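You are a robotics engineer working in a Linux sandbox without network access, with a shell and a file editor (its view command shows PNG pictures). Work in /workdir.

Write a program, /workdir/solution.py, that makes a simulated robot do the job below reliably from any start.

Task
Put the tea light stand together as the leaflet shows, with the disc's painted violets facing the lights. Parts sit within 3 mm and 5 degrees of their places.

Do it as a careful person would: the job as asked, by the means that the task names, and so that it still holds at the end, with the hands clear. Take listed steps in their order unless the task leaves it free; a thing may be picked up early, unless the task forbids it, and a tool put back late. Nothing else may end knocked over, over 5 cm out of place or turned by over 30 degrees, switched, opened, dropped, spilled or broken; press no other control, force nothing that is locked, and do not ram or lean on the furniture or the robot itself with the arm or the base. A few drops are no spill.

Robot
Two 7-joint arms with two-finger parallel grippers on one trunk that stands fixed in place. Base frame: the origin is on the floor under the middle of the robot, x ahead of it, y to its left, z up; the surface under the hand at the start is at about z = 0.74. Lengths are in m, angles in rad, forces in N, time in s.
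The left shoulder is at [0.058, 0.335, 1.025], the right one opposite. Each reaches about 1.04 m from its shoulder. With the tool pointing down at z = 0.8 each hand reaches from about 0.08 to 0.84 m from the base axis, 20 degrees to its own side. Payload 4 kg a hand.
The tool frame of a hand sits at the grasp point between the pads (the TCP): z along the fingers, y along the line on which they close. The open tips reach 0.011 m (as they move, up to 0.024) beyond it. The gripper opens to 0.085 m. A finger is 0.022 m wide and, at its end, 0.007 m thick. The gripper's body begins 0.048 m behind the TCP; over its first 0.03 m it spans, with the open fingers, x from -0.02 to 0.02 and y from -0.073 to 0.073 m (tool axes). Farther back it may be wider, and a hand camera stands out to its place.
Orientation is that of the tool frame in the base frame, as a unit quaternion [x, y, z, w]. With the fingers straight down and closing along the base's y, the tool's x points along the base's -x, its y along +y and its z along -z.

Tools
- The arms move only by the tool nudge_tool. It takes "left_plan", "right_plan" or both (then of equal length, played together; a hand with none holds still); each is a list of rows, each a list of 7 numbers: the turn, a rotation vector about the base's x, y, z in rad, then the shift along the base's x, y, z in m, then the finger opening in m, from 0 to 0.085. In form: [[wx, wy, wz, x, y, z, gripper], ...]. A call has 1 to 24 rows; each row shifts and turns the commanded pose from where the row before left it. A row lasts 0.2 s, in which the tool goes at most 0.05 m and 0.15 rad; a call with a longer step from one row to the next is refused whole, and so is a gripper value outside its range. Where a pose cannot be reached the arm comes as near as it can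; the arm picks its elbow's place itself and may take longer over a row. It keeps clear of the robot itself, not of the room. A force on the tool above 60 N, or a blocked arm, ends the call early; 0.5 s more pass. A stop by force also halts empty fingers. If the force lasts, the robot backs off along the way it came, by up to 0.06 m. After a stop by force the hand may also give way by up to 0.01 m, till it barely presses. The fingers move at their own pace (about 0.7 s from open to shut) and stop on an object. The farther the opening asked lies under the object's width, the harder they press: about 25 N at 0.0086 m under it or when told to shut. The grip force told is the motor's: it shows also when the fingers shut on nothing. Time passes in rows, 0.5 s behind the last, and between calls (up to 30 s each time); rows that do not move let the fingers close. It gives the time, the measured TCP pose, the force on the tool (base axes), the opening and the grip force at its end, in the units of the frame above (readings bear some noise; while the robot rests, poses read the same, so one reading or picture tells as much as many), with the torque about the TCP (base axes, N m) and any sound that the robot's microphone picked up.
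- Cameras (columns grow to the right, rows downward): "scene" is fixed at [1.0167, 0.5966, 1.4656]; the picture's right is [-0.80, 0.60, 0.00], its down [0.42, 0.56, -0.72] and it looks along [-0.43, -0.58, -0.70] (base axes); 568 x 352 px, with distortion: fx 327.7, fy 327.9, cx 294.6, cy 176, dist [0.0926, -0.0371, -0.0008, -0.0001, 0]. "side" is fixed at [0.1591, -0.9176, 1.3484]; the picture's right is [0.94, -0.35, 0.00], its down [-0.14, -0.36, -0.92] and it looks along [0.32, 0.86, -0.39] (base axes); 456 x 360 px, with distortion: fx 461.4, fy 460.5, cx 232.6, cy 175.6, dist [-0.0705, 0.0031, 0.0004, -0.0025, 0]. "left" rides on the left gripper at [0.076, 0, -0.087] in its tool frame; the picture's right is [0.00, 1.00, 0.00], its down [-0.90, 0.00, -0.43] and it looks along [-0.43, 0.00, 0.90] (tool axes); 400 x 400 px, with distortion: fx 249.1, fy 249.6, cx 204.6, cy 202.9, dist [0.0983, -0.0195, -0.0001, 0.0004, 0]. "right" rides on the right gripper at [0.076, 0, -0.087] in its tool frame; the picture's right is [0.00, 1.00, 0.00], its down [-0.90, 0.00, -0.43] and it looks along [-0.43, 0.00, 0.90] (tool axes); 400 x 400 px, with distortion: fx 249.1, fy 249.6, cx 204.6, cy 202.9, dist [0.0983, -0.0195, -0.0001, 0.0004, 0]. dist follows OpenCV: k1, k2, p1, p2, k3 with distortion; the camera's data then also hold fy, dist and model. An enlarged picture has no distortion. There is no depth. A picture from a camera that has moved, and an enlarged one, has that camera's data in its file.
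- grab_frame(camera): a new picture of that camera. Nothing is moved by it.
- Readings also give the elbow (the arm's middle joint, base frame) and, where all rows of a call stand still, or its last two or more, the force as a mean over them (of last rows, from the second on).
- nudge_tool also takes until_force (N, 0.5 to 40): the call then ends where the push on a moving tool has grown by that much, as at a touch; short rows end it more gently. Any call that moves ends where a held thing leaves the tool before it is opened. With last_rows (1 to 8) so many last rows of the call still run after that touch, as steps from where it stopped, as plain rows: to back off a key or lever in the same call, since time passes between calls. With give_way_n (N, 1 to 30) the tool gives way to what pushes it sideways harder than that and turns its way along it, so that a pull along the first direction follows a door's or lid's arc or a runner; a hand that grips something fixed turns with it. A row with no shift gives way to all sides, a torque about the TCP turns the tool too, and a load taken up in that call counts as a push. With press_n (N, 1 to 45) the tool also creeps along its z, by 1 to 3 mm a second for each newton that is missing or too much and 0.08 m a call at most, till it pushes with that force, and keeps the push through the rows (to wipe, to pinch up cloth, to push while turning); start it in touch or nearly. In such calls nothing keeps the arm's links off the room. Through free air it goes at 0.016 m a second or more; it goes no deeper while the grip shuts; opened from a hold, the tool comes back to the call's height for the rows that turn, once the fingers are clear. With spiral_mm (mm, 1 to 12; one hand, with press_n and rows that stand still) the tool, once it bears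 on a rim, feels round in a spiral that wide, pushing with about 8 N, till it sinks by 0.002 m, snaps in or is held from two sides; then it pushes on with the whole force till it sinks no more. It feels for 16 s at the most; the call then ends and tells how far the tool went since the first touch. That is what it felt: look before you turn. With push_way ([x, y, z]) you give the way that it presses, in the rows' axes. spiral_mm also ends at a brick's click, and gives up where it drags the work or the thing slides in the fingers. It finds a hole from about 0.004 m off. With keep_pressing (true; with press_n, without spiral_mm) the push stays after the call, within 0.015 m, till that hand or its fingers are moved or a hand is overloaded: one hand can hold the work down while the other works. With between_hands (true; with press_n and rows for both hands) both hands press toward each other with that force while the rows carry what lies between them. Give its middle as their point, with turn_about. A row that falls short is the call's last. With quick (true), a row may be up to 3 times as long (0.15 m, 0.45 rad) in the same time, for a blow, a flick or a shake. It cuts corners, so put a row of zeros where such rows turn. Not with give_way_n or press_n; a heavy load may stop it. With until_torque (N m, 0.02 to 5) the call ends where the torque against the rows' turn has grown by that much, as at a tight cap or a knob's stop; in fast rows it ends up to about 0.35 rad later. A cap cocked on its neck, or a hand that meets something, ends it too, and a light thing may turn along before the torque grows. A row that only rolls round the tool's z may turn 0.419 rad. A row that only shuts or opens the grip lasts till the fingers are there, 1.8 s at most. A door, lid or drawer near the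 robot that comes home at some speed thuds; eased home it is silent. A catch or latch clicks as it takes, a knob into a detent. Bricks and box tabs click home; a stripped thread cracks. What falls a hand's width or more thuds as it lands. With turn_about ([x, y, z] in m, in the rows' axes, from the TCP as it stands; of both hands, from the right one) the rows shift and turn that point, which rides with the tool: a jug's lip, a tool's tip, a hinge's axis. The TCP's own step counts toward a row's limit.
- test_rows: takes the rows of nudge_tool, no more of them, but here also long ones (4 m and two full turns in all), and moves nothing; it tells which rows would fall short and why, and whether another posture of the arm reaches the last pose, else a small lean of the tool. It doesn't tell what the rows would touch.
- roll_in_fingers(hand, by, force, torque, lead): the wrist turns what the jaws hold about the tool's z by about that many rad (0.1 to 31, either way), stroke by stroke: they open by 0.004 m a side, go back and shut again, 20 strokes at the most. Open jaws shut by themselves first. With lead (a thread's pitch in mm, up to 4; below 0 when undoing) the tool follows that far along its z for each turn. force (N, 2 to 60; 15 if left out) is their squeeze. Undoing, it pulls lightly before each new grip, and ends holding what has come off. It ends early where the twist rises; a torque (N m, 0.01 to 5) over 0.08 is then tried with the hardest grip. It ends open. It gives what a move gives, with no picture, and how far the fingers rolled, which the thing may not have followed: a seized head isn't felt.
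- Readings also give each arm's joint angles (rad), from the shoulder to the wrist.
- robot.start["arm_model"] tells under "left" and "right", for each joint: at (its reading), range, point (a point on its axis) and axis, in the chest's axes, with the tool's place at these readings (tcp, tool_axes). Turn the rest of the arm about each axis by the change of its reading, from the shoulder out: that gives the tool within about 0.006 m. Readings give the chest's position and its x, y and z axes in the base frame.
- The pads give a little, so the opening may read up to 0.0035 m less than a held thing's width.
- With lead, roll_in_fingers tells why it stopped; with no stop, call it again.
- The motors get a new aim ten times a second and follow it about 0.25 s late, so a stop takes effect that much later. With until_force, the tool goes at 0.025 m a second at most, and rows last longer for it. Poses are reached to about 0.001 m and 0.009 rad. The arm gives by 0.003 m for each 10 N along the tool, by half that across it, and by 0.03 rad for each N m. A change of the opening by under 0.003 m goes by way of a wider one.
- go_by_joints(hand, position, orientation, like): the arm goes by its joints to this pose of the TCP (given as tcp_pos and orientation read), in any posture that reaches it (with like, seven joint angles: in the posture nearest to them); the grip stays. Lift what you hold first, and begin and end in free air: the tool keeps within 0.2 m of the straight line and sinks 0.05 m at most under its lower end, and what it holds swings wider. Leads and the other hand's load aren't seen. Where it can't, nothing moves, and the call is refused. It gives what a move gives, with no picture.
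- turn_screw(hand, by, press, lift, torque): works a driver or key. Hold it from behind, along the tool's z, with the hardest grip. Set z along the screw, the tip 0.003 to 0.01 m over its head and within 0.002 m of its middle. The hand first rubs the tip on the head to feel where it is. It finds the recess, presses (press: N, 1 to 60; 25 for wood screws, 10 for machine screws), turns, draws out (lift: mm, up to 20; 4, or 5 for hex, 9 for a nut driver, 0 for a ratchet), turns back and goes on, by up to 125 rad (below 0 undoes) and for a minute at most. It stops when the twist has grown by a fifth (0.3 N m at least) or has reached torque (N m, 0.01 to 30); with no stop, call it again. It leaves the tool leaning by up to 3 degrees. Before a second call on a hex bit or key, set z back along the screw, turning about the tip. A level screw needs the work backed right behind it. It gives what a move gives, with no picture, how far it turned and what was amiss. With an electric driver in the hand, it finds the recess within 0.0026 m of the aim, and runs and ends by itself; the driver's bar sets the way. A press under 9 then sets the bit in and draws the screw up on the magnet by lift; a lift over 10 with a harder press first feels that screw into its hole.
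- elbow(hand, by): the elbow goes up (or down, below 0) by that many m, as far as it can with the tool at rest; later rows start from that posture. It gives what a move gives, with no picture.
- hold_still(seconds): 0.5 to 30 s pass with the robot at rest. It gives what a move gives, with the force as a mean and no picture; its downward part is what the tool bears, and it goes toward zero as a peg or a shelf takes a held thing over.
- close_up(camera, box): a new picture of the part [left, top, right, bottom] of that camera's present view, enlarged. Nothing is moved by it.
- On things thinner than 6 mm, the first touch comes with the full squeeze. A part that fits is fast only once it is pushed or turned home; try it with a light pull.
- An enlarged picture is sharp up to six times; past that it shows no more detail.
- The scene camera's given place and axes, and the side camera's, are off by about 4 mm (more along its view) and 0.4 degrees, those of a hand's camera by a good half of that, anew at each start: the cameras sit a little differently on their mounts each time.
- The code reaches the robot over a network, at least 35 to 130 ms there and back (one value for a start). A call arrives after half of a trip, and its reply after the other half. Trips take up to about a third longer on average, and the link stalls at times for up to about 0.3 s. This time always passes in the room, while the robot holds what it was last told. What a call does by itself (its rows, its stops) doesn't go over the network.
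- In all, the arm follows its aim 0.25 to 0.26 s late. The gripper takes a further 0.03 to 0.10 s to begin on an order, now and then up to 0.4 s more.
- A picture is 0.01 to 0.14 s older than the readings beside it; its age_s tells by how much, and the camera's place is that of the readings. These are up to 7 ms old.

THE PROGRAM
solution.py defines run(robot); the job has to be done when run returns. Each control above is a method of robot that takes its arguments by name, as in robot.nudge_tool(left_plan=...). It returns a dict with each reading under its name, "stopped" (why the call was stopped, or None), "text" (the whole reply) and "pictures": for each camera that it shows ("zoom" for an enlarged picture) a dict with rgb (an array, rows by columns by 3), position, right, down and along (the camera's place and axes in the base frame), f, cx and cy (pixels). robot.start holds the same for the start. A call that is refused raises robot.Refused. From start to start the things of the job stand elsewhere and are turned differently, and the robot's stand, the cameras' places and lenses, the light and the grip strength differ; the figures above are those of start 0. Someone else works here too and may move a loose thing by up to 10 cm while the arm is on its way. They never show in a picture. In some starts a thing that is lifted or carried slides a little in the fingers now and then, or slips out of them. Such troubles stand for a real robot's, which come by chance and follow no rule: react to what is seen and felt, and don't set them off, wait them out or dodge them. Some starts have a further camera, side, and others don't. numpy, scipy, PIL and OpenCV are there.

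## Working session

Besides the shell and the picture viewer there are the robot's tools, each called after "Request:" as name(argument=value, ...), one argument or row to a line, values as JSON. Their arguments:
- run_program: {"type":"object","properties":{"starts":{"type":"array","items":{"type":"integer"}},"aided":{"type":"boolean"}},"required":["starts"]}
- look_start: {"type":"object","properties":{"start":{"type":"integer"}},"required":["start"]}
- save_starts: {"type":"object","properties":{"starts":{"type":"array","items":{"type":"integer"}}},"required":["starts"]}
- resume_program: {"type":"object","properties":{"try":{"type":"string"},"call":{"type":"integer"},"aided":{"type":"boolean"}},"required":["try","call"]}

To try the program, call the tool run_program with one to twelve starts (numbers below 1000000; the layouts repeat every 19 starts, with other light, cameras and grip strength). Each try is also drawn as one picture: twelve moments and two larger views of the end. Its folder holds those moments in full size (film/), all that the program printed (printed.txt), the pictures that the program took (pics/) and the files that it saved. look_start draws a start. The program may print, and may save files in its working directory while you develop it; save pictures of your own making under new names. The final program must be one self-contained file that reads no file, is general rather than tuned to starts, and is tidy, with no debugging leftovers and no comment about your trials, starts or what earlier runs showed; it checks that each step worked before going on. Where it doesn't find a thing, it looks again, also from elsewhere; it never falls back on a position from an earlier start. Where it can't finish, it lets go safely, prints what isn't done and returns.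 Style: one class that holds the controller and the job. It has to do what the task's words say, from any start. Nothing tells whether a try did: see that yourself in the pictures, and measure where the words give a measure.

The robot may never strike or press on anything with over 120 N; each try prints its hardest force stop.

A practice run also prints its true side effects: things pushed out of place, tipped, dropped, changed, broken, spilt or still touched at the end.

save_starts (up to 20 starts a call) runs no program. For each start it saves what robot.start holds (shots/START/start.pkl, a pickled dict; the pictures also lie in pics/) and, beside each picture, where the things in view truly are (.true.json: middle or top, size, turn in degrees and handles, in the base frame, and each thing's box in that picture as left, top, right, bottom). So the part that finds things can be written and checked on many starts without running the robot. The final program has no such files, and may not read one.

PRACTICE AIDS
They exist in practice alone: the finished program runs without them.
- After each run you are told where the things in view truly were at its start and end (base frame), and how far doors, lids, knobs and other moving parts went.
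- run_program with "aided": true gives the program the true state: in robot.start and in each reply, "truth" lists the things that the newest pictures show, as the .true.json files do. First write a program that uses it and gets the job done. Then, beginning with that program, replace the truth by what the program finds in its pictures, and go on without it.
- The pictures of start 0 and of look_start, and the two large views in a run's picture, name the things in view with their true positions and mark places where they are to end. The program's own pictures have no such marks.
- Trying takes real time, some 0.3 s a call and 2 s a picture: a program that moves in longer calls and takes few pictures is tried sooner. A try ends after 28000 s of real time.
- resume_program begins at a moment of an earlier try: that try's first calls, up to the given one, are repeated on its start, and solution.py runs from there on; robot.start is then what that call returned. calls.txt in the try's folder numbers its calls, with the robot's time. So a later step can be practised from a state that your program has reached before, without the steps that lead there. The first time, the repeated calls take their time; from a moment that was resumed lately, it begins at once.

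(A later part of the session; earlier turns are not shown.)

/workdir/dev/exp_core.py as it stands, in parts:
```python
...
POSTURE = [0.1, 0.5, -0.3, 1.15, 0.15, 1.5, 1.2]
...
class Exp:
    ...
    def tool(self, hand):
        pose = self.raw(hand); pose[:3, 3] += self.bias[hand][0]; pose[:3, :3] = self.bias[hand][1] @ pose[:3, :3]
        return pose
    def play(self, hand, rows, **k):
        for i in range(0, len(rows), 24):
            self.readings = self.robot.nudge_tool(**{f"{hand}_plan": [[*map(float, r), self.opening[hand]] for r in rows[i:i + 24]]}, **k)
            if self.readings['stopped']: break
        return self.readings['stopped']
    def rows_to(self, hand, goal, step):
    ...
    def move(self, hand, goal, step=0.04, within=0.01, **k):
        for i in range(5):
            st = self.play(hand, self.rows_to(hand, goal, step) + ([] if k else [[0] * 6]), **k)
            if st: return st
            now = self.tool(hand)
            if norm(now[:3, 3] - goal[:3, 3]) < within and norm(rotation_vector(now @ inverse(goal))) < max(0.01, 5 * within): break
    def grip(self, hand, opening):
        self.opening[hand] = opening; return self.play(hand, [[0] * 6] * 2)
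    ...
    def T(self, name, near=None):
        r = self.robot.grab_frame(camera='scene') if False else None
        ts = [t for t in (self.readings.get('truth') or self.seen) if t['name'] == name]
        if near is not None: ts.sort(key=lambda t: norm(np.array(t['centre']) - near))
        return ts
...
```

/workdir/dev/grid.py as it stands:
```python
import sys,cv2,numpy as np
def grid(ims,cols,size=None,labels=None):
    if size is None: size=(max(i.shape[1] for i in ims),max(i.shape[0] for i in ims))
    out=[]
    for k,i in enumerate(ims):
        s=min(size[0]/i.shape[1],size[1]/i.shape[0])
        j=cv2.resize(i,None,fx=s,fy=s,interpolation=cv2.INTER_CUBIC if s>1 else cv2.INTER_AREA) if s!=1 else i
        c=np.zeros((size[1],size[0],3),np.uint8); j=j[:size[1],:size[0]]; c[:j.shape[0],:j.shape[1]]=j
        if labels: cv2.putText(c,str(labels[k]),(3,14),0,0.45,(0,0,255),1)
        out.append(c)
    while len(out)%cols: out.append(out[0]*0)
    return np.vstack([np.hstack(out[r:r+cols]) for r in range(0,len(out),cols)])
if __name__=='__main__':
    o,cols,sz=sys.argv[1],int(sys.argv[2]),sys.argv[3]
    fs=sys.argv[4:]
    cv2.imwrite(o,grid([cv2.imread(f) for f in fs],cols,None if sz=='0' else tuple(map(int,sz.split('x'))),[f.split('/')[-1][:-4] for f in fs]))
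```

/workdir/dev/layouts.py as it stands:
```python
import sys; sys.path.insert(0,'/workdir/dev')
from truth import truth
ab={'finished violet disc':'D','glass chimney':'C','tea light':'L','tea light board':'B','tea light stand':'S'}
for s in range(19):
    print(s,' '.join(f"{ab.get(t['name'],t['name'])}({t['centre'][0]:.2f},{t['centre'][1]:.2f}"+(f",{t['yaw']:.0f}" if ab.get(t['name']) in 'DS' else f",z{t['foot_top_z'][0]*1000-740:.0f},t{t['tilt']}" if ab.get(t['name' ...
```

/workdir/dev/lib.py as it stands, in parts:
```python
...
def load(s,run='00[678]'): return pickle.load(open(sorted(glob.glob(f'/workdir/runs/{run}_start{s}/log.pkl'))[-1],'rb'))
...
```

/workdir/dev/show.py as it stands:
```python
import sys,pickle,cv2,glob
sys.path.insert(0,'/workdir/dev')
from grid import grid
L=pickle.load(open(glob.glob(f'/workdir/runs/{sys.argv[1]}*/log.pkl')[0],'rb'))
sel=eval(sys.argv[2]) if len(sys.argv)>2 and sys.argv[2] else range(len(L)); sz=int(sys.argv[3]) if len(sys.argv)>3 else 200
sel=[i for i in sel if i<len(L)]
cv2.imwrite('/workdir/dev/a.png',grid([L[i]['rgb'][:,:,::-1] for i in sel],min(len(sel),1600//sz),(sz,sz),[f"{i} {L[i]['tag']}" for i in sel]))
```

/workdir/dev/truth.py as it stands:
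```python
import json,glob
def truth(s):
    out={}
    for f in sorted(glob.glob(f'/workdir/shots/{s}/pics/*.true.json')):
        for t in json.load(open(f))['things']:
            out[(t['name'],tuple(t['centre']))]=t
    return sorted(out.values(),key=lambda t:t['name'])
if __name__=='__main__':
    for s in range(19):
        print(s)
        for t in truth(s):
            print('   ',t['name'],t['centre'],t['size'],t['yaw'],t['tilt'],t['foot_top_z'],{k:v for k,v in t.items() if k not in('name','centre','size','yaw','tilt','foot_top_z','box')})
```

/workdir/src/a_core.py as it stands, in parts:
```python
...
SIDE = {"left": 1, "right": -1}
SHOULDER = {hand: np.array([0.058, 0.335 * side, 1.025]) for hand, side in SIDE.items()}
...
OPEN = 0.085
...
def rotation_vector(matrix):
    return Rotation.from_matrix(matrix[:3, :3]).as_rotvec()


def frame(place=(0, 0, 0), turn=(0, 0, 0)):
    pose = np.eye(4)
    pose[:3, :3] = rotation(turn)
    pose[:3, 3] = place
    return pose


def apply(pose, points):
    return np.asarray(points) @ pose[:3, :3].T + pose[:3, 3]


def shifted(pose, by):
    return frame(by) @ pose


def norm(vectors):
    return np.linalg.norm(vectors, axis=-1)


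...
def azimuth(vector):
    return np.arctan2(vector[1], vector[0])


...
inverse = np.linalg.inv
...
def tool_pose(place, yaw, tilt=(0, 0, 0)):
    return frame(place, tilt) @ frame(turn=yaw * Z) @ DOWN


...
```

View /workdir/dev/a.png

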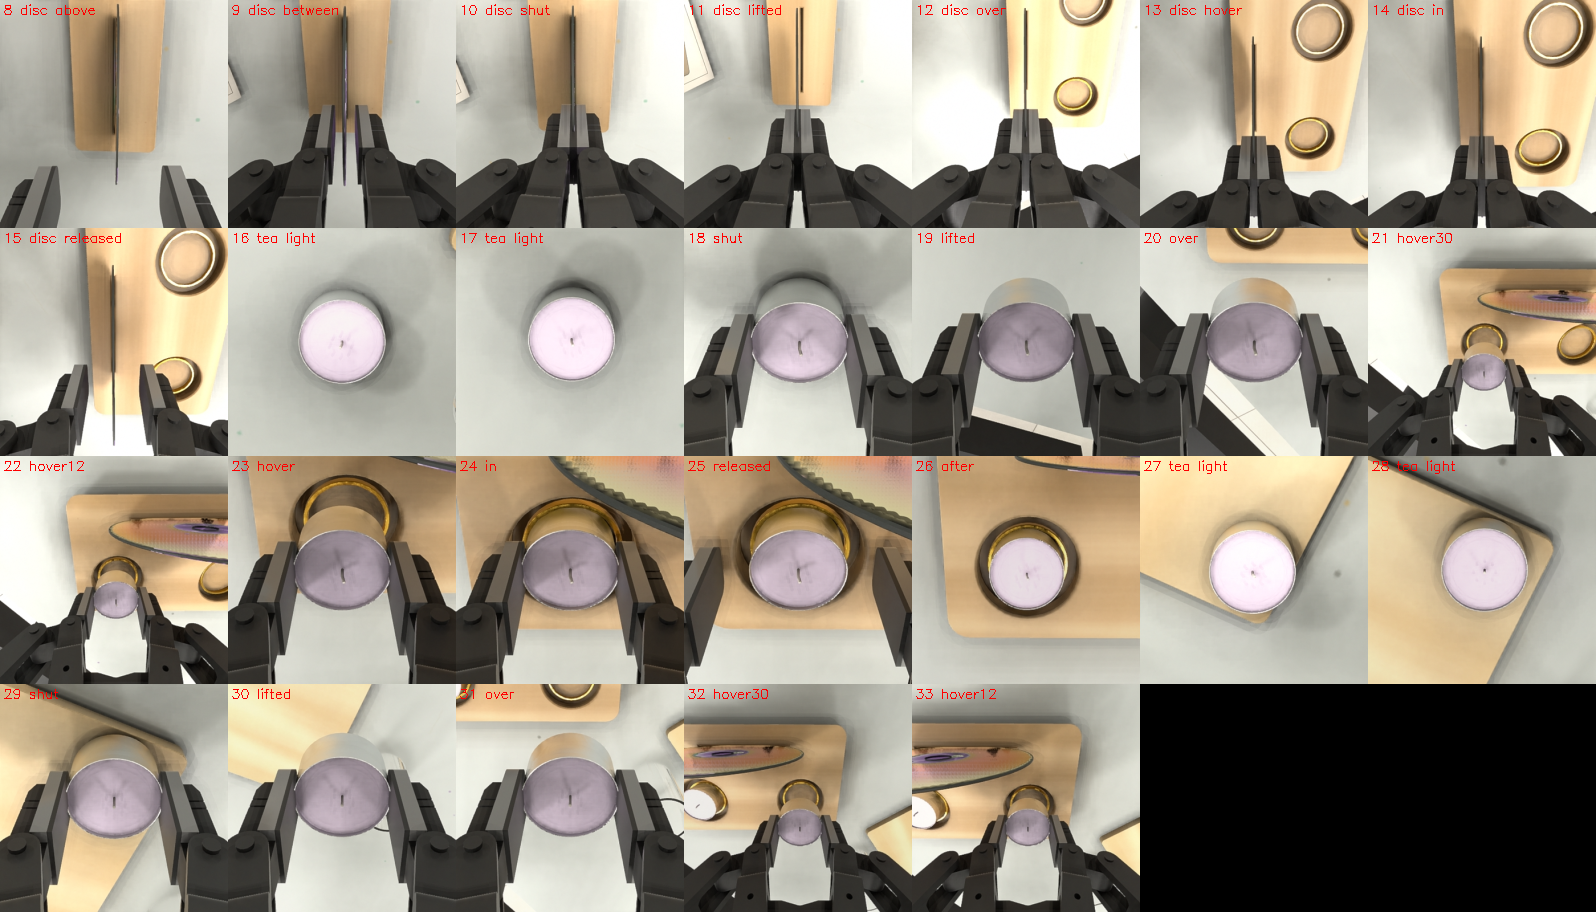

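```bash
cd /workdir && python3 - <<'E'
import pickle
for s in (5,9):
    L=pickle.load(open(f'runs/010_start{s}/log.pkl','rb')); last=None
    for i,p in enumerate(L):
        r=[(t['name'][-5:],t['centre'],t['yaw'],t['tilt'],t['foot_top_z']) for t in p['truth'] if t['name'] in('finished violet disc','tea light stand')]
        if r and r!=last: print(s,i,p['tag'],r); last=r
E
head -3 runs/010_start9/printed.txt; sed -n 18,50p runs/010_start9/calls.txt | cut -c1-200; python3 dev/show.py 010_start5 'range(38,60)' 266
```

```text
5 0 finger [('stand', [0.452, 0.158, 0.755], -35.0, 0, [0.74, 0.77]), (' disc', [0.604, 0.35, 0.81], -89.0, 93, [0.75, 0.87])]
5 11 disc lifted [('stand', [0.452, 0.158, 0.755], -35.0, 0, [0.74, 0.77]), (' disc', [0.605, 0.351, 0.869], -89.0, 93, [0.809, 0.929])]
5 12 disc over [('stand', [0.452, 0.158, 0.755], -35.0, 0, [0.74, 0.77]), (' disc', [0.474, 0.191, 0.871], -34.0, 90, [0.811, 0.931])]
5 13 disc hover [('stand', [0.452, 0.158, 0.755], -35.0, 0, [0.74, 0.77]), (' disc', [0.475, 0.191, 0.836], -35.0, 90, [0.776, 0.897])]
5 14 disc in [('stand', [0.452, 0.158, 0.755], -35.0, 0, [0.74, 0.77]), (' disc', [0.473, 0.191, 0.811], -35.0, 90, [0.751, 0.871])]
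5 35 in [('stand', [0.452, 0.158, 0.755], -35.0, 0, [0.74, 0.77]), (' disc', [0.473, 0.192, 0.811], -35.0, 90, [0.751, 0.871])]
9 0 finger [('stand', [0.57, 0.037, 0.755], -75.0, 0, [0.74, 0.77]), (' disc', [0.55, 0.253, 0.81], -72.0, 93, [0.75, 0.87])]
9 11 disc lifted [('stand', [0.57, 0.037, 0.755], -75.0, 0, [0.74, 0.77]), (' disc', [0.55, 0.254, 0.869], -72.0, 93, [0.809, 0.929])]
9 12 disc over [('stand', [0.57, 0.037, 0.755], -75.0, 0, [0.74, 0.77]), (' disc', [0.607, 0.048, 0.87], -74.0, 90, [0.81, 0.93])]
9 13 disc hover [('stand', [0.57, 0.037, 0.755], -75.0, 0, [0.74, 0.77]), (' disc', [0.607, 0.048, 0.835], -74.0, 90, [0.774, 0.895])]
9 14 disc in [('stand', [0.57, 0.037, 0.755], -74.0, 0, [0.74, 0.77]), (' disc', [0.609, 0.047, 0.811], -74.0, 90, [0.751, 0.871])]
9 15 disc released [('stand', [0.57, 0.037, 0.755], -74.0, 0, [0.74, 0.77]), (' disc', [0.608, 0.05, 0.811], -74.0, 90, [0.748, 0.874])]
9 36 released [('stand', [0.57, 0.038, 0.757], -74.0, 1, [0.74, 0.775]), (' disc', [0.608, 0.052, 0.813], -74.0, 90, [0.748, 0.878])]
9 37 after [('stand', [0.57, 0.036, 0.755], -74.0, 0, [0.74, 0.77]), (' disc', [0.606, 0.044, 0.811], -74.0, 94, [0.746, 0.875])]
stand [0.5697 0.037  0.77  ] -74.42127296270655 [0.8793 0.9914]
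at disc tcp [0.5473 0.2516 0.8646] w 0.04 0.0 F [0.1, 0.5, -0.3] None ([0.55, 0.253, 0.81], -72.0, 93, [0.75, 0.87])
shut tcp [0.5478 0.2514 0.8651] w 0.0012 21.7 F [-0.8, -0.8, 0.9] None ([0.55, 0.253, 0.81], -72.0, 93, [0.75, 0.87])
18 25.9 s nudge_tool
19 27.0 s nudge_tool
20 28.4 s nudge_tool
21 28.5 s close_up
22 29.8 s nudge_tool
23 29.9 s close_up
24 31.6 s nudge_tool
25 31.7 s close_up
26 34.2 s nudge_tool
27 34.3 s close_up
28 35.8 s nudge_tool
29 36.8 s nudge_tool
30 37.9 s nudge_tool
31 38.9 s nudge_tool
32 39.0 s close_up
33 41.9 s nudge_tool
34 42.0 s close_up
35 43.3 s nudge_tool
36 43.4 s close_up
37 45.3 s nudge_tool
38 47.0 s nudge_tool
39 50.2 s nudge_tool
40 51.5 s nudge_tool
41 53.7 s nudge_tool
42 53.9 s close_up
43 57.1 s nudge_tool
44 57.2 s close_up
45 58.7 s nudge_tool
46 59.8 s nudge_tool
47 60.8 s nudge_tool
48 61.9 s nudge_tool
49 62.9 s nudge_tool
50 64.3 s nudge_tool
```

View /workdir/dev/a.png

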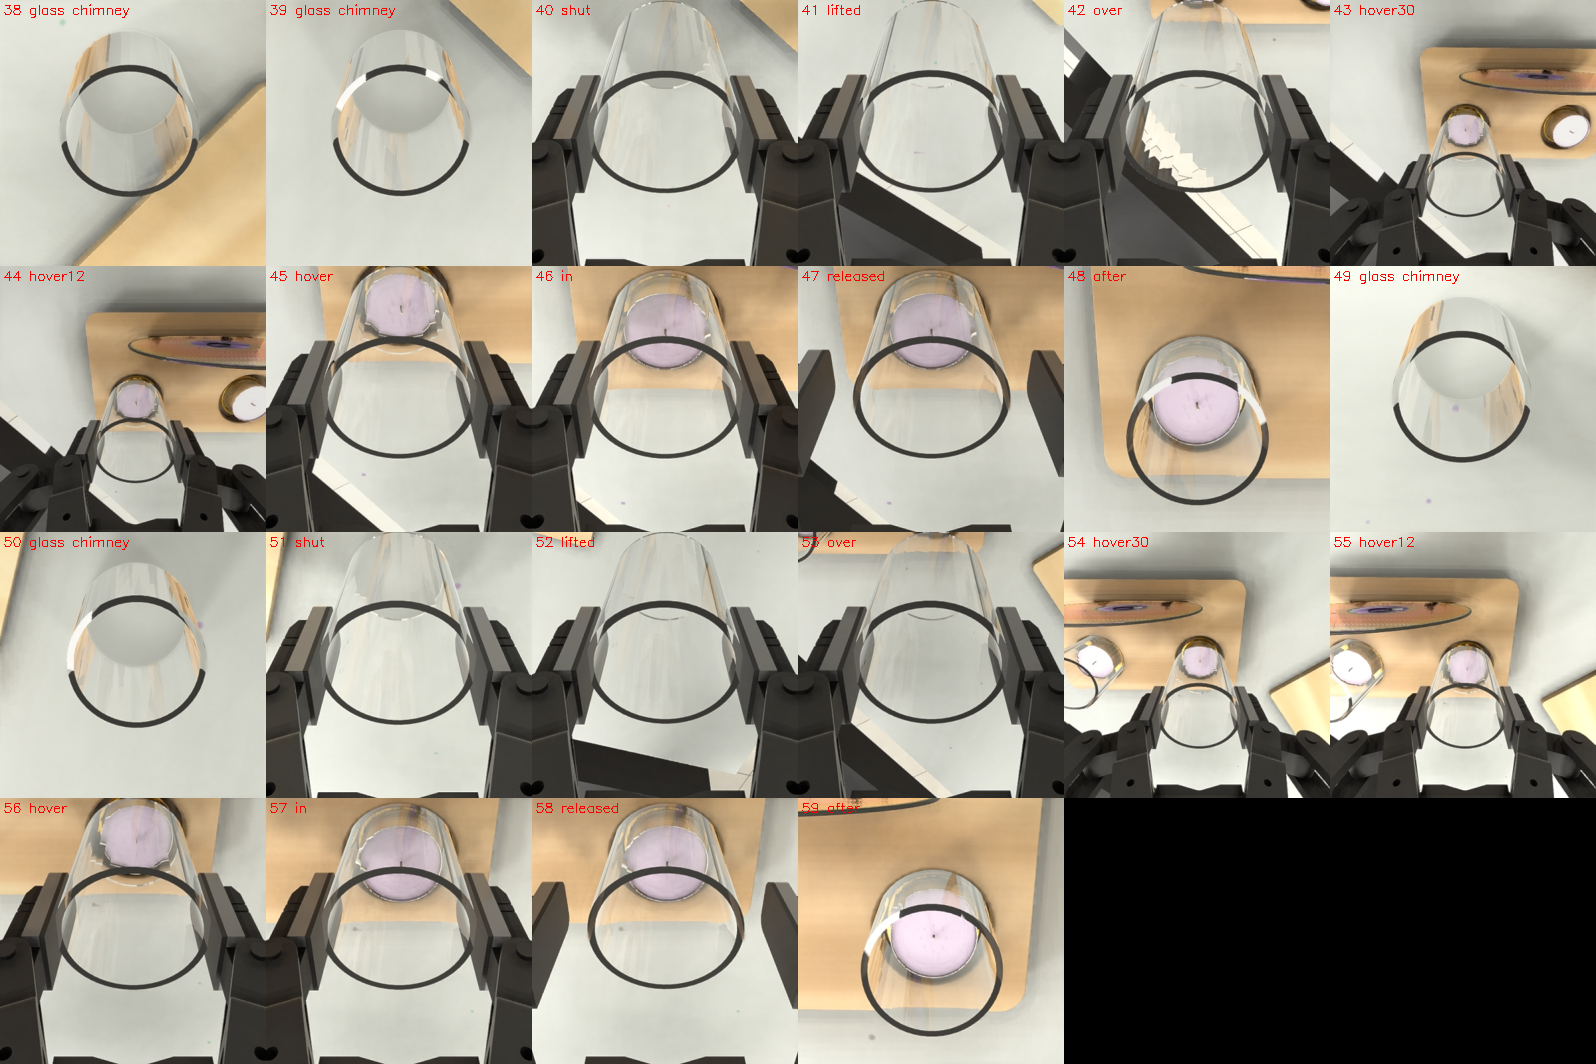

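```bash
cd /workdir
cat > dev/exp2.py <<'E'

def run(robot):
    e = Exp(robot)
    for h, s in SIDE.items():
        g = tool_pose([.4, .35 * s, 1.07], s * np.pi / 2)
        e.readings = robot.go_by_joints(hand=h, position=g[:3, 3].tolist(), orientation=Rotation.from_matrix(g[:3, :3]).as_quat().tolist(), like=POSTURE)
    def err(h, g):
        t = e.tool(h); return '(%4.1f %4.1f %4.1f|%3.0f %3.0f %3.0f)' % (*(1e3 * (t[:3, 3] - g[:3, 3])), *(1e3 * rotation_vector(t @ inverse(g))))
    for h, p, y in (('left', [.55, .1, .98], 2.0), ('right', [.55, .12, .98], -2.0)):
        g0 = tool_pose(p, y)
        for mode in ('open', 'openF', 'closed', 'closedF'):
            e.move(h, shifted(g0, .05 * Z)); e.play(h, e.rows_to(h, g0, .015)); out = [err(h, g0)]; g = g0
            k = dict(until_force=5) if 'F' in mode else {}
            for d in (.01, .006, .004, .003, .003, .012):
                g = shifted(g, -d * Z); n = int(np.ceil(d / .003))
                e.play(h, [[0, 0, 0, 0, 0, -d / n]] * n if 'open' in mode else e.rows_to(h, g, .003), **k); out.append(err(h, g))
            print(h, mode, ' '.join(out))
        out = []
        for i in range(4): e.readings = robot.hold_still(seconds=.7); out.append(err(h, g))
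        print('hold', ' '.join(out)); out = []
        for i in range(3): e.play(h, [[0] * 6]); out.append(err(h, g))
        print('zero', ' '.join(out)); out = []
        for i in range(6): e.play(h, e.rows_to(h, g, .003)); out.append(err(h, g))
        print('corr', ' '.join(out)); out = []
        for ax in (3, 5, 0):
            out = []
            for d in (1, 1, 1, 1, -1, -1, -1, -1): e.play(h, [np.eye(6)[ax] * d * (.0003 if ax else .003)]); out.append(err(h, g))
            print('tiny', ax, ' '.join(out))
        e.move(h, tool_pose([.4, .35 * SIDE[h], 1.07], y))
E
cat src/a_core.py src/b_parts.py dev/exp_core.py dev/exp2.py > solution.py
```

```text
(no output)
```

Request:
run_program(
  starts=[5,9],
  aided=true,
)

```text
start 5: the program ran to its end; ended at 150 s after 142 calls; force stops 0; side effects: none; picture: runs/011_start5/film.png
truly, at the start (base frame, m): tea light stand middle [0.452, 0.158, 0.755], turned -35.0 degrees; finished violet disc middle [0.604, 0.35, 0.81], turned -89.0 degrees; tea light middle [0.508, -0.23, 0.751], turned -116.0 degrees; glass chimney middle [0.488, -0.045, 0.772], turned 76.0 degrees; tea light middle [0.684, -0.144, 0.76], turned 26.0 degrees; glass chimney middle [0.598, -0.233, 0.772], turned 74.0 degrees; violet disc holder middle [0.606, 0.35, 0.756], turned -89.0 degrees; tea light board middle [0.617, -0.085, 0.744], turned -89.0 degrees; tea light leaflet middle [0.849, 0.202, 0.873], turned -81.0 degrees
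truly, at the end (base frame, m): tea light stand middle [0.452, 0.158, 0.755], turned -35.0 degrees; finished violet disc middle [0.604, 0.35, 0.81], turned -89.0 degrees; tea light middle [0.508, -0.23, 0.751], turned -116.0 degrees; glass chimney middle [0.488, -0.045, 0.772], turned 76.0 degrees; tea light middle [0.684, -0.144, 0.76], turned 26.0 degrees; glass chimney middle [0.598, -0.233, 0.772], turned 74.0 degrees; violet disc holder middle [0.606, 0.35, 0.756], turned -89.0 degrees
0.2 -0.3|  2   3  -3) ( 0.0 -0.8 -0.4|  2   3  -3)
tiny 5 (-0.1 -0.6  0.1|  2   3  -3) ( 0.2 -0.8 -0.2|  2   3  -3) (-0.3 -0.7  0.6|  2   3  -3) (-0.2 -0.8  0.7|  2   3  -3) (-0.2 -0.8  0.6|  2   3  -3) (-0.1 -0.8 -0.4|  2   3  -3) (-0.1 -0.8 -0.4|  2   3  -3) (-0.1 -0.8 -0.3|  2   3  -3)
tiny 0 (-0.1 -0.8 -0.4|  2   3  -3) ( 0.0 -0.8 -1.0| 11   2  -3) ( 0.1 -0.7 -0.9| 10   1  -3) ( 0.1 -0.7 -0.9| 10   1  -3) ( 0.1 -0.7 -0.9| 10   1  -3) ( 0.1 -0.7 -0.9| 10   1  -3) ( 1.1  0.2 -0.8|  1   2  -3) ( 0.6 -0.7 -0.4|  1   2  -3)
right open (-0.7  0.6  1.3| -2   3   0) (-0.1  0.3  1.3| -2   3   0) (-0.1  0.6  0.4| -2   3   0) (-0.4  1.0  1.1| -2   3   0) (-0.4  0.9  1.0| -2   3   0) (-0.4  1.1  0.7| -2   3   0) (-0.7  1.3  0.2| -5   4   0)
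right openF (-0.7 -1.1  0.7|  2   1  -3) (-0.8 -0.7  0.7|  1   3   0) (-1.2 -0.8  0.4|  1   3   0) (-0.1 -1.2  0.5|  1   3   0) ( 0.0 -1.3  1.1|  1   3   0) ( 0.0 -1.0  0.5|  1   3   0) (-0.3 -2.1  0.2|  1   3   0)
right closed (-0.1  0.8  0.7| -1   2  -3) ( 0.7  0.7  0.4| -1   2  -3) (-0.1  0.6 -1.9| -3   1   6) (-0.3 -0.3  1.0|  7  -3  -3) (-1.3 -0.2  0.0| -3   1  -1) ( 0.9 -0.8 -0.2| -3   1  -1) (-0.4  1.1  0.0| -3   1  -1)
right closedF (-0.6  0.5 -1.2| -2  -1   0) ( 0.5  0.7  0.8| -2  -1   0) (-0.6 -0.1 -0.9| -2  -1   0) ( 0.1 -0.3  0.2|  2   8  -1) ( 0.5  0.4  0.3| -1  -3  -1) ( 0.0  0.2  0.1| -1  -3  -1) ( 0.0 -0.5 -0.1| -2  -1  -1)
hold ( 0.0 -0.4  0.2| -1  -3  -1) ( 0.0 -0.4  0.1| -1  -3  -1) ( 0.0 -0.4  0.2| -1  -3  -1) ( 0.0 -0.4  0.2| -1  -3  -1)
zero ( 0.0 -0.4  0.2| -1  -3  -1) ( 0.0 -0.4  0.2| -1  -3  -1) ( 0.0 -0.4  0.2| -1  -3  -1)
corr ( 0.2 -0.7 -0.1|  0   7   0) (-0.9  0.2  0.2|  7  -3   0) ( 0.3  0.4  0.0| -2  -1  -1) ( 0.4  0.2 -0.2| -2  -1  -1) ( 0.3 -0.9  0.2| -2  -1  -1) (-0.4 -0.3 -0.4|  1   3   6)
tiny 3 (-0.6 -0.1  0.0|  1   3   6) (-0.5  1.0 -1.6|  1   3   6) (-0.2  0.8 -1.1|  1   3   6) ( 0.9  0.6 -1.2|  1   3   6) ( 0.8  0.6 -1.3|  1   3   6) (-0.3  0.9 -1.2|  1   3   6) (-0.2  0.8 -1.2|  1   3   6) (-0.2  0.8 -1.3|  1   3   6)
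tiny 5 (-0.2  0.8 -1.3|  1   3   6) (-0.4  1.1 -0.2|  1   3   6) (-0.4  1.0 -0.1|  1   3   6) ( 0.6  0.8  1.1|  3   2   6) (-0.8  0.4 -0.3|  1   3   6) (-0.6 -0.1 -0.1|  1   3   6) (-0.7 -0.1 -0.3|  1   3   6) (-0.7 -0.1 -0.2|  1   3   6)
tiny 0 (-0.7 -0.1 -0.2|  1   3   6) (-0.3  0.6 -1.2| 10  -1   6) (-0.5  0.7 -0.9| 10  -1   6) (-0.5  0.7 -1.0| 10  -1   6) (-0.5  0.7 -1.1| 10  -1   6) (-0.5  0.7 -1.0| 10  -1   6) (-0.7 -0.5 -0.8| 10  -1   6) (-0.8 -0.1 -0.6|  1   3   6)

start 9: the program ran to its end; ended at 164 s after 142 calls; force stops 0; side effects: none; picture: runs/011_start9/film.png
truly, at the start (base frame, m): tea light stand middle [0.57, 0.037, 0.755], turned -75.0 degrees; finished violet disc middle [0.55, 0.253, 0.81], turned -72.0 degrees; tea light middle [0.483, -0.248, 0.76], turned 106.0 degrees; glass chimney middle [0.471, -0.324, 0.772], turned -118.0 degrees; tea light middle [0.365, -0.066, 0.751], turned -34.0 degrees; glass chimney middle [0.395, -0.179, 0.772], turned -99.0 degrees; tea light board middle [0.563, -0.2, 0.744], turned -90.0 degrees; violet disc holder middle [0.552, 0.254, 0.756], turned -72.0 degrees
truly, at the end (base frame, m): tea light stand middle [0.57, 0.037, 0.755], turned -75.0 degrees; finished violet disc middle [0.55, 0.253, 0.81], turned -72.0 degrees; tea light middle [0.483, -0.248, 0.76], turned 106.0 degrees; glass chimney middle [0.471, -0.324, 0.772], turned -118.0 degrees; tea light middle [0.365, -0.066, 0.751], turned -34.0 degrees; glass chimney middle [0.395, -0.179, 0.772], turned -99.0 degrees; violet disc holder middle [0.552, 0.254, 0.756], turned -72.0 degrees; tea light board middle [0.563, -0.2, 0.744], turned -90.0 degrees
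0.4  0.3| -1   3   7) (-0.3 -0.2 -0.9| -1   3   7)
tiny 5 (-0.2 -0.2 -0.8| -1   3   7) (-0.1 -0.2  0.2| -2   1   7) (-0.1 -0.1  0.2| -1   3   7) (-0.1 -0.1  0.2| -1   3   7) (-0.1 -0.3  1.5| -2   1   7) (-0.8  0.7  0.2| -1   3   7) (-0.6  0.6  0.4| -2   1   7) (-0.6  0.6  0.3| -1   3   7)
tiny 0 ( 0.4  1.3  0.4| -1   3   7) ( 0.3  1.2  0.4| -1   3   7) ( 0.4  1.0  0.6| 11  -2   7) ( 0.2  1.1  0.5| 11  -2   7) ( 0.2  1.0  0.5| 11  -2   7) ( 0.2  1.0  0.5| 11  -2   7) (-1.0  0.6 -0.6|  1   2   7) (-0.7  0.3 -0.5|  3   1   7)
right open ( 0.8  0.4  0.3| -4  -5  -6) ( 0.9  0.8  0.4| -3  -7  -6) ( 0.6  1.1  0.7| -4  -5  -6) ( 1.3  1.9  0.0| -4  -5  -6) ( 1.7  1.0  0.0| -4  -5  -6) ( 1.0  1.9  0.0| -4  -5  -6) ( 1.7  0.9 -0.5| -4  -5  -6)
right openF ( 2.5 -1.8  1.4|  4  -2   3) ( 3.0 -0.9  0.6|  4   0   3) ( 2.7 -0.9  1.2|  2   1   3) ( 3.3 -1.7  1.6|  4   0   3) ( 3.2 -1.7  0.9|  2   1   3) ( 3.3 -1.6  0.8|  4   0   3) ( 2.4 -0.8  1.3|  4   0   3)
right closed ( 0.8  1.1 -0.3| -3  -2   2) ( 0.0 -0.7 -1.0|  2   4  -6) (-0.4 -0.1  1.6| -4  -0   3) ( 0.2 -0.6 -1.0|  2   4   3) (-0.5  0.3 -0.3| -6   1  -6) ( 0.0 -0.5  0.6|  8  -2   3) (-0.1  0.2 -0.6| -6   1   3)
right closedF ( 0.5 -0.4 -0.4|  2   4   0) ( 0.9  0.4 -0.3|  1   3  -1) ( 0.7  0.7 -0.1| -1 -10   0) (-1.0 -0.5  0.1|  2   4  -1) ( 0.1 -0.1  0.4|  2   4  -1) ( 0.2  0.1 -0.8| -6  -2   0) (-0.1  0.3 -0.2|  4  -2  -1)
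hold (-0.1  0.3 -0.3|  4  -2  -1) (-0.1  0.3 -0.2|  7  -3   0) (-0.1  0.3 -0.2|  7  -3   0) (-0.1  0.3 -0.2|  7  -3   0)
zero (-0.1  0.3 -0.2|  7  -3   0) (-0.1  0.3 -0.2|  7  -3   0) (-0.1  0.3 -0.2|  4  -2   0)
corr ( 0.1  0.2 -0.2| -7   0   0) (-0.5  0.3  0.0|  4  -2   2) (-0.1  0.2  0.2|  1   6  -1) ( 1.8 -0.4  0.9| -2  -8   0) ( 0.2  0.2 -1.7|  1   6   0) (-0.6 -0.4  1.3|  2   4   0)
tiny 3 (-0.6 -0.5  0.8| -0   4   0) (-0.6 -0.5  0.9| -0   4   0) (-0.6 -0.5  0.9| -0   4   0) (-0.2 -0.2  0.4|  1   6   0) (-0.1 -0.1  1.1|  2   4   0) (-0.1 -0.1  1.0| -0   4   0) (-0.1 -0.1  1.0| -0   4   0) (-0.1 -0.1  1.0| -0   4   0)
tiny 5 (-0.9 -0.6  2.4|  2   4   0) (-0.9 -0.6  2.2| -0   4   0) (-0.8 -0.5  2.4| -0   4   0) (-0.9 -0.5  2.3| -0   4   0) (-0.8 -0.6  2.3| -0   4   0) (-0.9 -0.5  2.3| -0   4   0) (-0.7 -0.5  1.4| -0   4   0) (-0.7 -0.5  1.4| -0   4   0)
tiny 0 (-0.7 -0.5  1.4| -0   4   0) (-0.9 -0.8  1.8|  7  -3  -1) (-0.8 -0.6  1.4|  7  -3  -1) (-0.4 -0.6  1.0| 13   1   0) (-0.2 -0.6  1.8| 13   1   0) (-0.3 -0.5  1.8|  7  -3   0) (-1.2  0.3  1.3|  7  -3   0) (-1.2  0.2  1.2|  7  -3   0)
```

```bash
cd /workdir && head -13 runs/011_start5/printed.txt; head -7 runs/011_start9/printed.txt
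```

```text
left open (-0.5  1.3  0.1| -4   0   3) (-0.8  1.5 -0.3| -4   0   3) (-0.6  1.3  0.1| -4   0   3) (-0.6  1.4  0.5| -4   0   3) (-0.1  1.2  0.7| -4   0   3) ( 0.1  1.9  0.2| -4   0   3) ( 0.0  0.6  0.2| -4   0   3)
left openF ( 0.8  0.6 -0.4|  6   1   3) ( 0.4  2.0 -0.7|  6  -2   3) ( 1.2  0.2 -0.8|  6   1   3) ( 0.1  0.9 -0.9|  6  -2   3) ( 0.3  0.8 -1.5|  6   1   3) (-0.1  0.9 -1.9|  6   1   3) (-0.9  1.2 -0.7|  6  -2   3)
left closed (-0.3  2.0 -0.1| -3   2  -4) (-0.5 -0.5  0.1|  6   1   1) (-0.4  1.0 -0.2| -3   2   3) ( 0.4 -0.9  0.0|  6  -2  -6) ( 0.0  0.9  0.1| -3   2   3) (-0.4  0.2 -0.5| -3   2   3) ( 0.1  0.9  0.0|  2  -8   3)
left closedF (-0.9 -2.3 -1.3| -3   2   3) (-0.8  0.7 -0.3| -3   2   3) ( 0.6  0.3  0.4|  6   1  -6) (-0.3  0.3  0.4| -3   2   1) ( 0.0 -0.5 -0.4|  6  -2   1) ( 0.2  0.3 -0.2| -4   0   3) (-0.4  0.2 -0.4|  4  -0  -6)
hold (-0.4  0.2 -0.3|  6  -2  -6) (-0.4  0.2 -0.4|  6  -2  -6) (-0.4  0.2 -0.4|  6  -2  -6) (-0.4  0.2 -0.4|  6  -2  -6)
zero (-0.4  0.2 -0.4|  6  -2  -6) (-0.4  0.2 -0.4|  6  -2  -6) (-0.4  0.2 -0.4|  6  -2  -4)
corr ( 0.6  0.2  0.9| -3   2   3) ( 0.4  0.0 -0.6| -3   2   1) (-1.3 -0.7  0.9| -2  -6  -3) ( 1.0 -0.2 -1.0|  2   3  -3) (-1.0  0.7  0.6| -2  -3   6) ( 0.4  0.1 -0.6|  2   3  -3)
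tiny 3 ( 0.2  0.3 -0.3|  2   3  -3) ( 1.2  0.2 -0.3|  2   3  -3) ( 1.2  0.2 -0.4|  2   3  -3) ( 1.2  0.2 -0.3|  2   3  -3) ( 1.2  0.2 -0.3|  2   3  -3) ( 1.2  0.2 -0.3|  2   3  -3) ( 1.2  0.2 -0.3|  2   3  -3) ( 0.0 -0.8 -0.4|  2   3  -3)
tiny 5 (-0.1 -0.6  0.1|  2   3  -3) ( 0.2 -0.8 -0.2|  2   3  -3) (-0.3 -0.7  0.6|  2   3  -3) (-0.2 -0.8  0.7|  2   3  -3) (-0.2 -0.8  0.6|  2   3  -3) (-0.1 -0.8 -0.4|  2   3  -3) (-0.1 -0.8 -0.4|  2   3  -3) (-0.1 -0.8 -0.3|  2   3  -3)
tiny 0 (-0.1 -0.8 -0.4|  2   3  -3) ( 0.0 -0.8 -1.0| 11   2  -3) ( 0.1 -0.7 -0.9| 10   1  -3) ( 0.1 -0.7 -0.9| 10   1  -3) ( 0.1 -0.7 -0.9| 10   1  -3) ( 0.1 -0.7 -0.9| 10   1  -3) ( 1.1  0.2 -0.8|  1   2  -3) ( 0.6 -0.7 -0.4|  1   2  -3)
right open (-0.7  0.6  1.3| -2   3   0) (-0.1  0.3  1.3| -2   3   0) (-0.1  0.6  0.4| -2   3   0) (-0.4  1.0  1.1| -2   3   0) (-0.4  0.9  1.0| -2   3   0) (-0.4  1.1  0.7| -2   3   0) (-0.7  1.3  0.2| -5   4   0)
right openF (-0.7 -1.1  0.7|  2   1  -3) (-0.8 -0.7  0.7|  1   3   0) (-1.2 -0.8  0.4|  1   3   0) (-0.1 -1.2  0.5|  1   3   0) ( 0.0 -1.3  1.1|  1   3   0) ( 0.0 -1.0  0.5|  1   3   0) (-0.3 -2.1  0.2|  1   3   0)
right closed (-0.1  0.8  0.7| -1   2  -3) ( 0.7  0.7  0.4| -1   2  -3) (-0.1  0.6 -1.9| -3   1   6) (-0.3 -0.3  1.0|  7  -3  -3) (-1.3 -0.2  0.0| -3   1  -1) ( 0.9 -0.8 -0.2| -3   1  -1) (-0.4  1.1  0.0| -3   1  -1)
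left open (-0.7 -0.2 -1.4| -4   0  -2) (-0.5 -0.2 -1.3| -4   0  -2) ( 0.1  0.0 -0.8| -2   1  -2) (-0.7 -0.9 -1.7| -4   0  -3) (-0.8 -0.6 -0.8| -4   0  -3) (-0.5 -0.5 -1.2| -2   1  -3) (-0.5 -0.3 -1.8| -2   1  -3)
left openF (-0.4  1.3 -1.6| -2   1   6) (-1.2  0.4 -2.2| -2   1   6) (-1.4  0.8 -1.6| -2   1   6) (-1.8  1.6 -2.4| -2   1   6) (-1.3  0.6 -1.0| -4   0   6) (-1.3  0.8 -1.6| -2   1   6) (-2.1  0.3 -1.9| -2   1   6)
left closed (-1.9  1.0 -1.7|  3  -7   7) (-0.8 -0.8  0.7| -4   0  -3) ( 0.2 -0.5  0.9| -4   0  -3) ( 0.8  1.1 -1.0|  3   5  -3) (-0.6 -0.5 -0.8|  2  -8   6) ( 1.0  0.0  0.3|  3   5  -3) (-0.7  0.6 -0.3| -2   1  -3)
left closedF ( 0.0  0.0  0.3| -2   1  -2) (-0.2  0.2 -0.1| -2   1  -2) ( 0.4  0.1 -0.1|  6  -2   6) (-0.2  0.1  0.1| -2   1  -2) ( 0.4  0.1  0.3| -2   1  -2) (-0.9 -0.5 -0.5| -2   1  -2) ( 0.8  0.1  0.1|  4  -5  -2)
hold ( 0.8 -0.1  0.5|  3  -7  -2) ( 0.8 -0.1  0.4|  3  -7  -2) ( 0.8 -0.1  0.4|  3  -7  -2) ( 0.8 -0.1  0.4|  3  -7  -2)
zero ( 0.8  0.0  0.4|  3  -7  -2) ( 0.8 -0.1  0.4|  3  -7  -2) ( 0.8 -0.1  0.4|  3  -7  -2)
corr (-0.1  0.2 -0.7| -2   1   7) ( 0.1  0.2  0.4| -2   1  -2) ( 0.0  0.2  0.1| -1   3  -2) ( 0.6 -0.4  0.5|  6  -6  -2) (-0.4 -0.2 -0.7| -1   3  -2) (-0.3 -0.3  0.0| -1   3   7)
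```

```bash
cd /workdir
cat > dev/exp3.py <<'E'

def run(robot):
    e = Exp(robot); f = open('trace.txt', 'w')
    T0 = {n: [t for t in e.truth if t['name'] == n] for n in {t['name'] for t in e.truth}}
    park = {h: tool_pose([.36, .42 * s, 1.07], s * 2.0) for h, s in SIDE.items()}
    for h, g in park.items():
        e.readings = robot.go_by_joints(hand=h, position=g[:3, 3].tolist(), orientation=Rotation.from_matrix(g[:3, :3]).as_quat().tolist(), like=POSTURE)
    def note(what, h, N):
        t = e.T(N, e.tool(h)[:3, 3])[0]; r = e.readings
        print(N[-5:], what, r['clock'], e.tool(h)[:3, 3].round(3), 'rel', (1e3 * apply(inverse(e.tool(h)), t['centre'])).round(0), t['tilt'], round(1e3 * (t['foot_top_z'][1] - t['foot_top_z'][0])), 'w', r[h + '_width'], r[h + '_gripper_force'], r['stopped'], [(k, v) for k, v in r.items() if 'sound' in k or 'hear' in k], file=f)
    for N, depth, width in (('finished violet disc', .005, .04), ('tea light', -.0155, .06), ('glass chimney', .004, .075)):
        for t0 in T0.get(N, []):
            c = np.array(t0['centre']); h = 'left' if c[1] > 0 else 'right'
            if norm((c - SHOULDER[h])[:2]) > .68 or t0['tilt'] not in (0, 93): continue
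            for k in range(3):
                t = e.T(N, c)[0]
                if norm(np.subtract(t['centre'], c)) > .003: print('MOVED', N, k, c, t, file=f)
                c = np.array(t['centre']); y = azimuth(c - SHOULDER[h]) + SIDE[h] * 1.6
                g = tool_pose([*c[:2], t['foot_top_z'][1] - depth], y) if 'disc' not in N else frame(c, np.radians(t['yaw']) * Z) @ frame(turn=np.radians(3) * X) @ tool_pose(.055 * Z, np.pi)
                e.move(h, shifted(g, [.2, .1, .045][k] * Z), within=.003)
            e.grip(h, width); e.move(h, g, .015, within=.001); e.grip(h, 0); note('shut', h, N)
            d = np.array([-.12, -.1 * SIDE[h], 0]); lost = False
            for what, p, st in [('lift', .02 * Z, .01), ('lift', .05 * Z, .015), ('lift', .1 * Z, .02), ('carry', .1 * Z + d / 2, .02), ('carry', .1 * Z + d, .02), ('back', .1 * Z + d / 2, .02), ('back', .1 * Z, .02), ('down', .03 * Z, .02)]:
                st = e.move(h, shifted(g, p), st); note(what, h, N)
                if st: lost = True; break
            if lost:
                e.readings = robot.hold_still(seconds=3); note('LOST', h, N); print('   ', e.T(N, e.tool(h)[:3, 3])[0], file=f)
            else:
                e.move(h, shifted(g, .025 * Z), within=.0006); e.move(h, shifted(g, -.002 * Z), .003, until_force=4)
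            e.grip(h, width); e.move(h, shifted(g, .2 * Z)); e.grip(h, OPEN); e.move(h, park[h])
    f.close()
E
cat src/a_core.py src/b_parts.py dev/exp_core.py dev/exp3.py > solution.py
```

```text
(no output)
```

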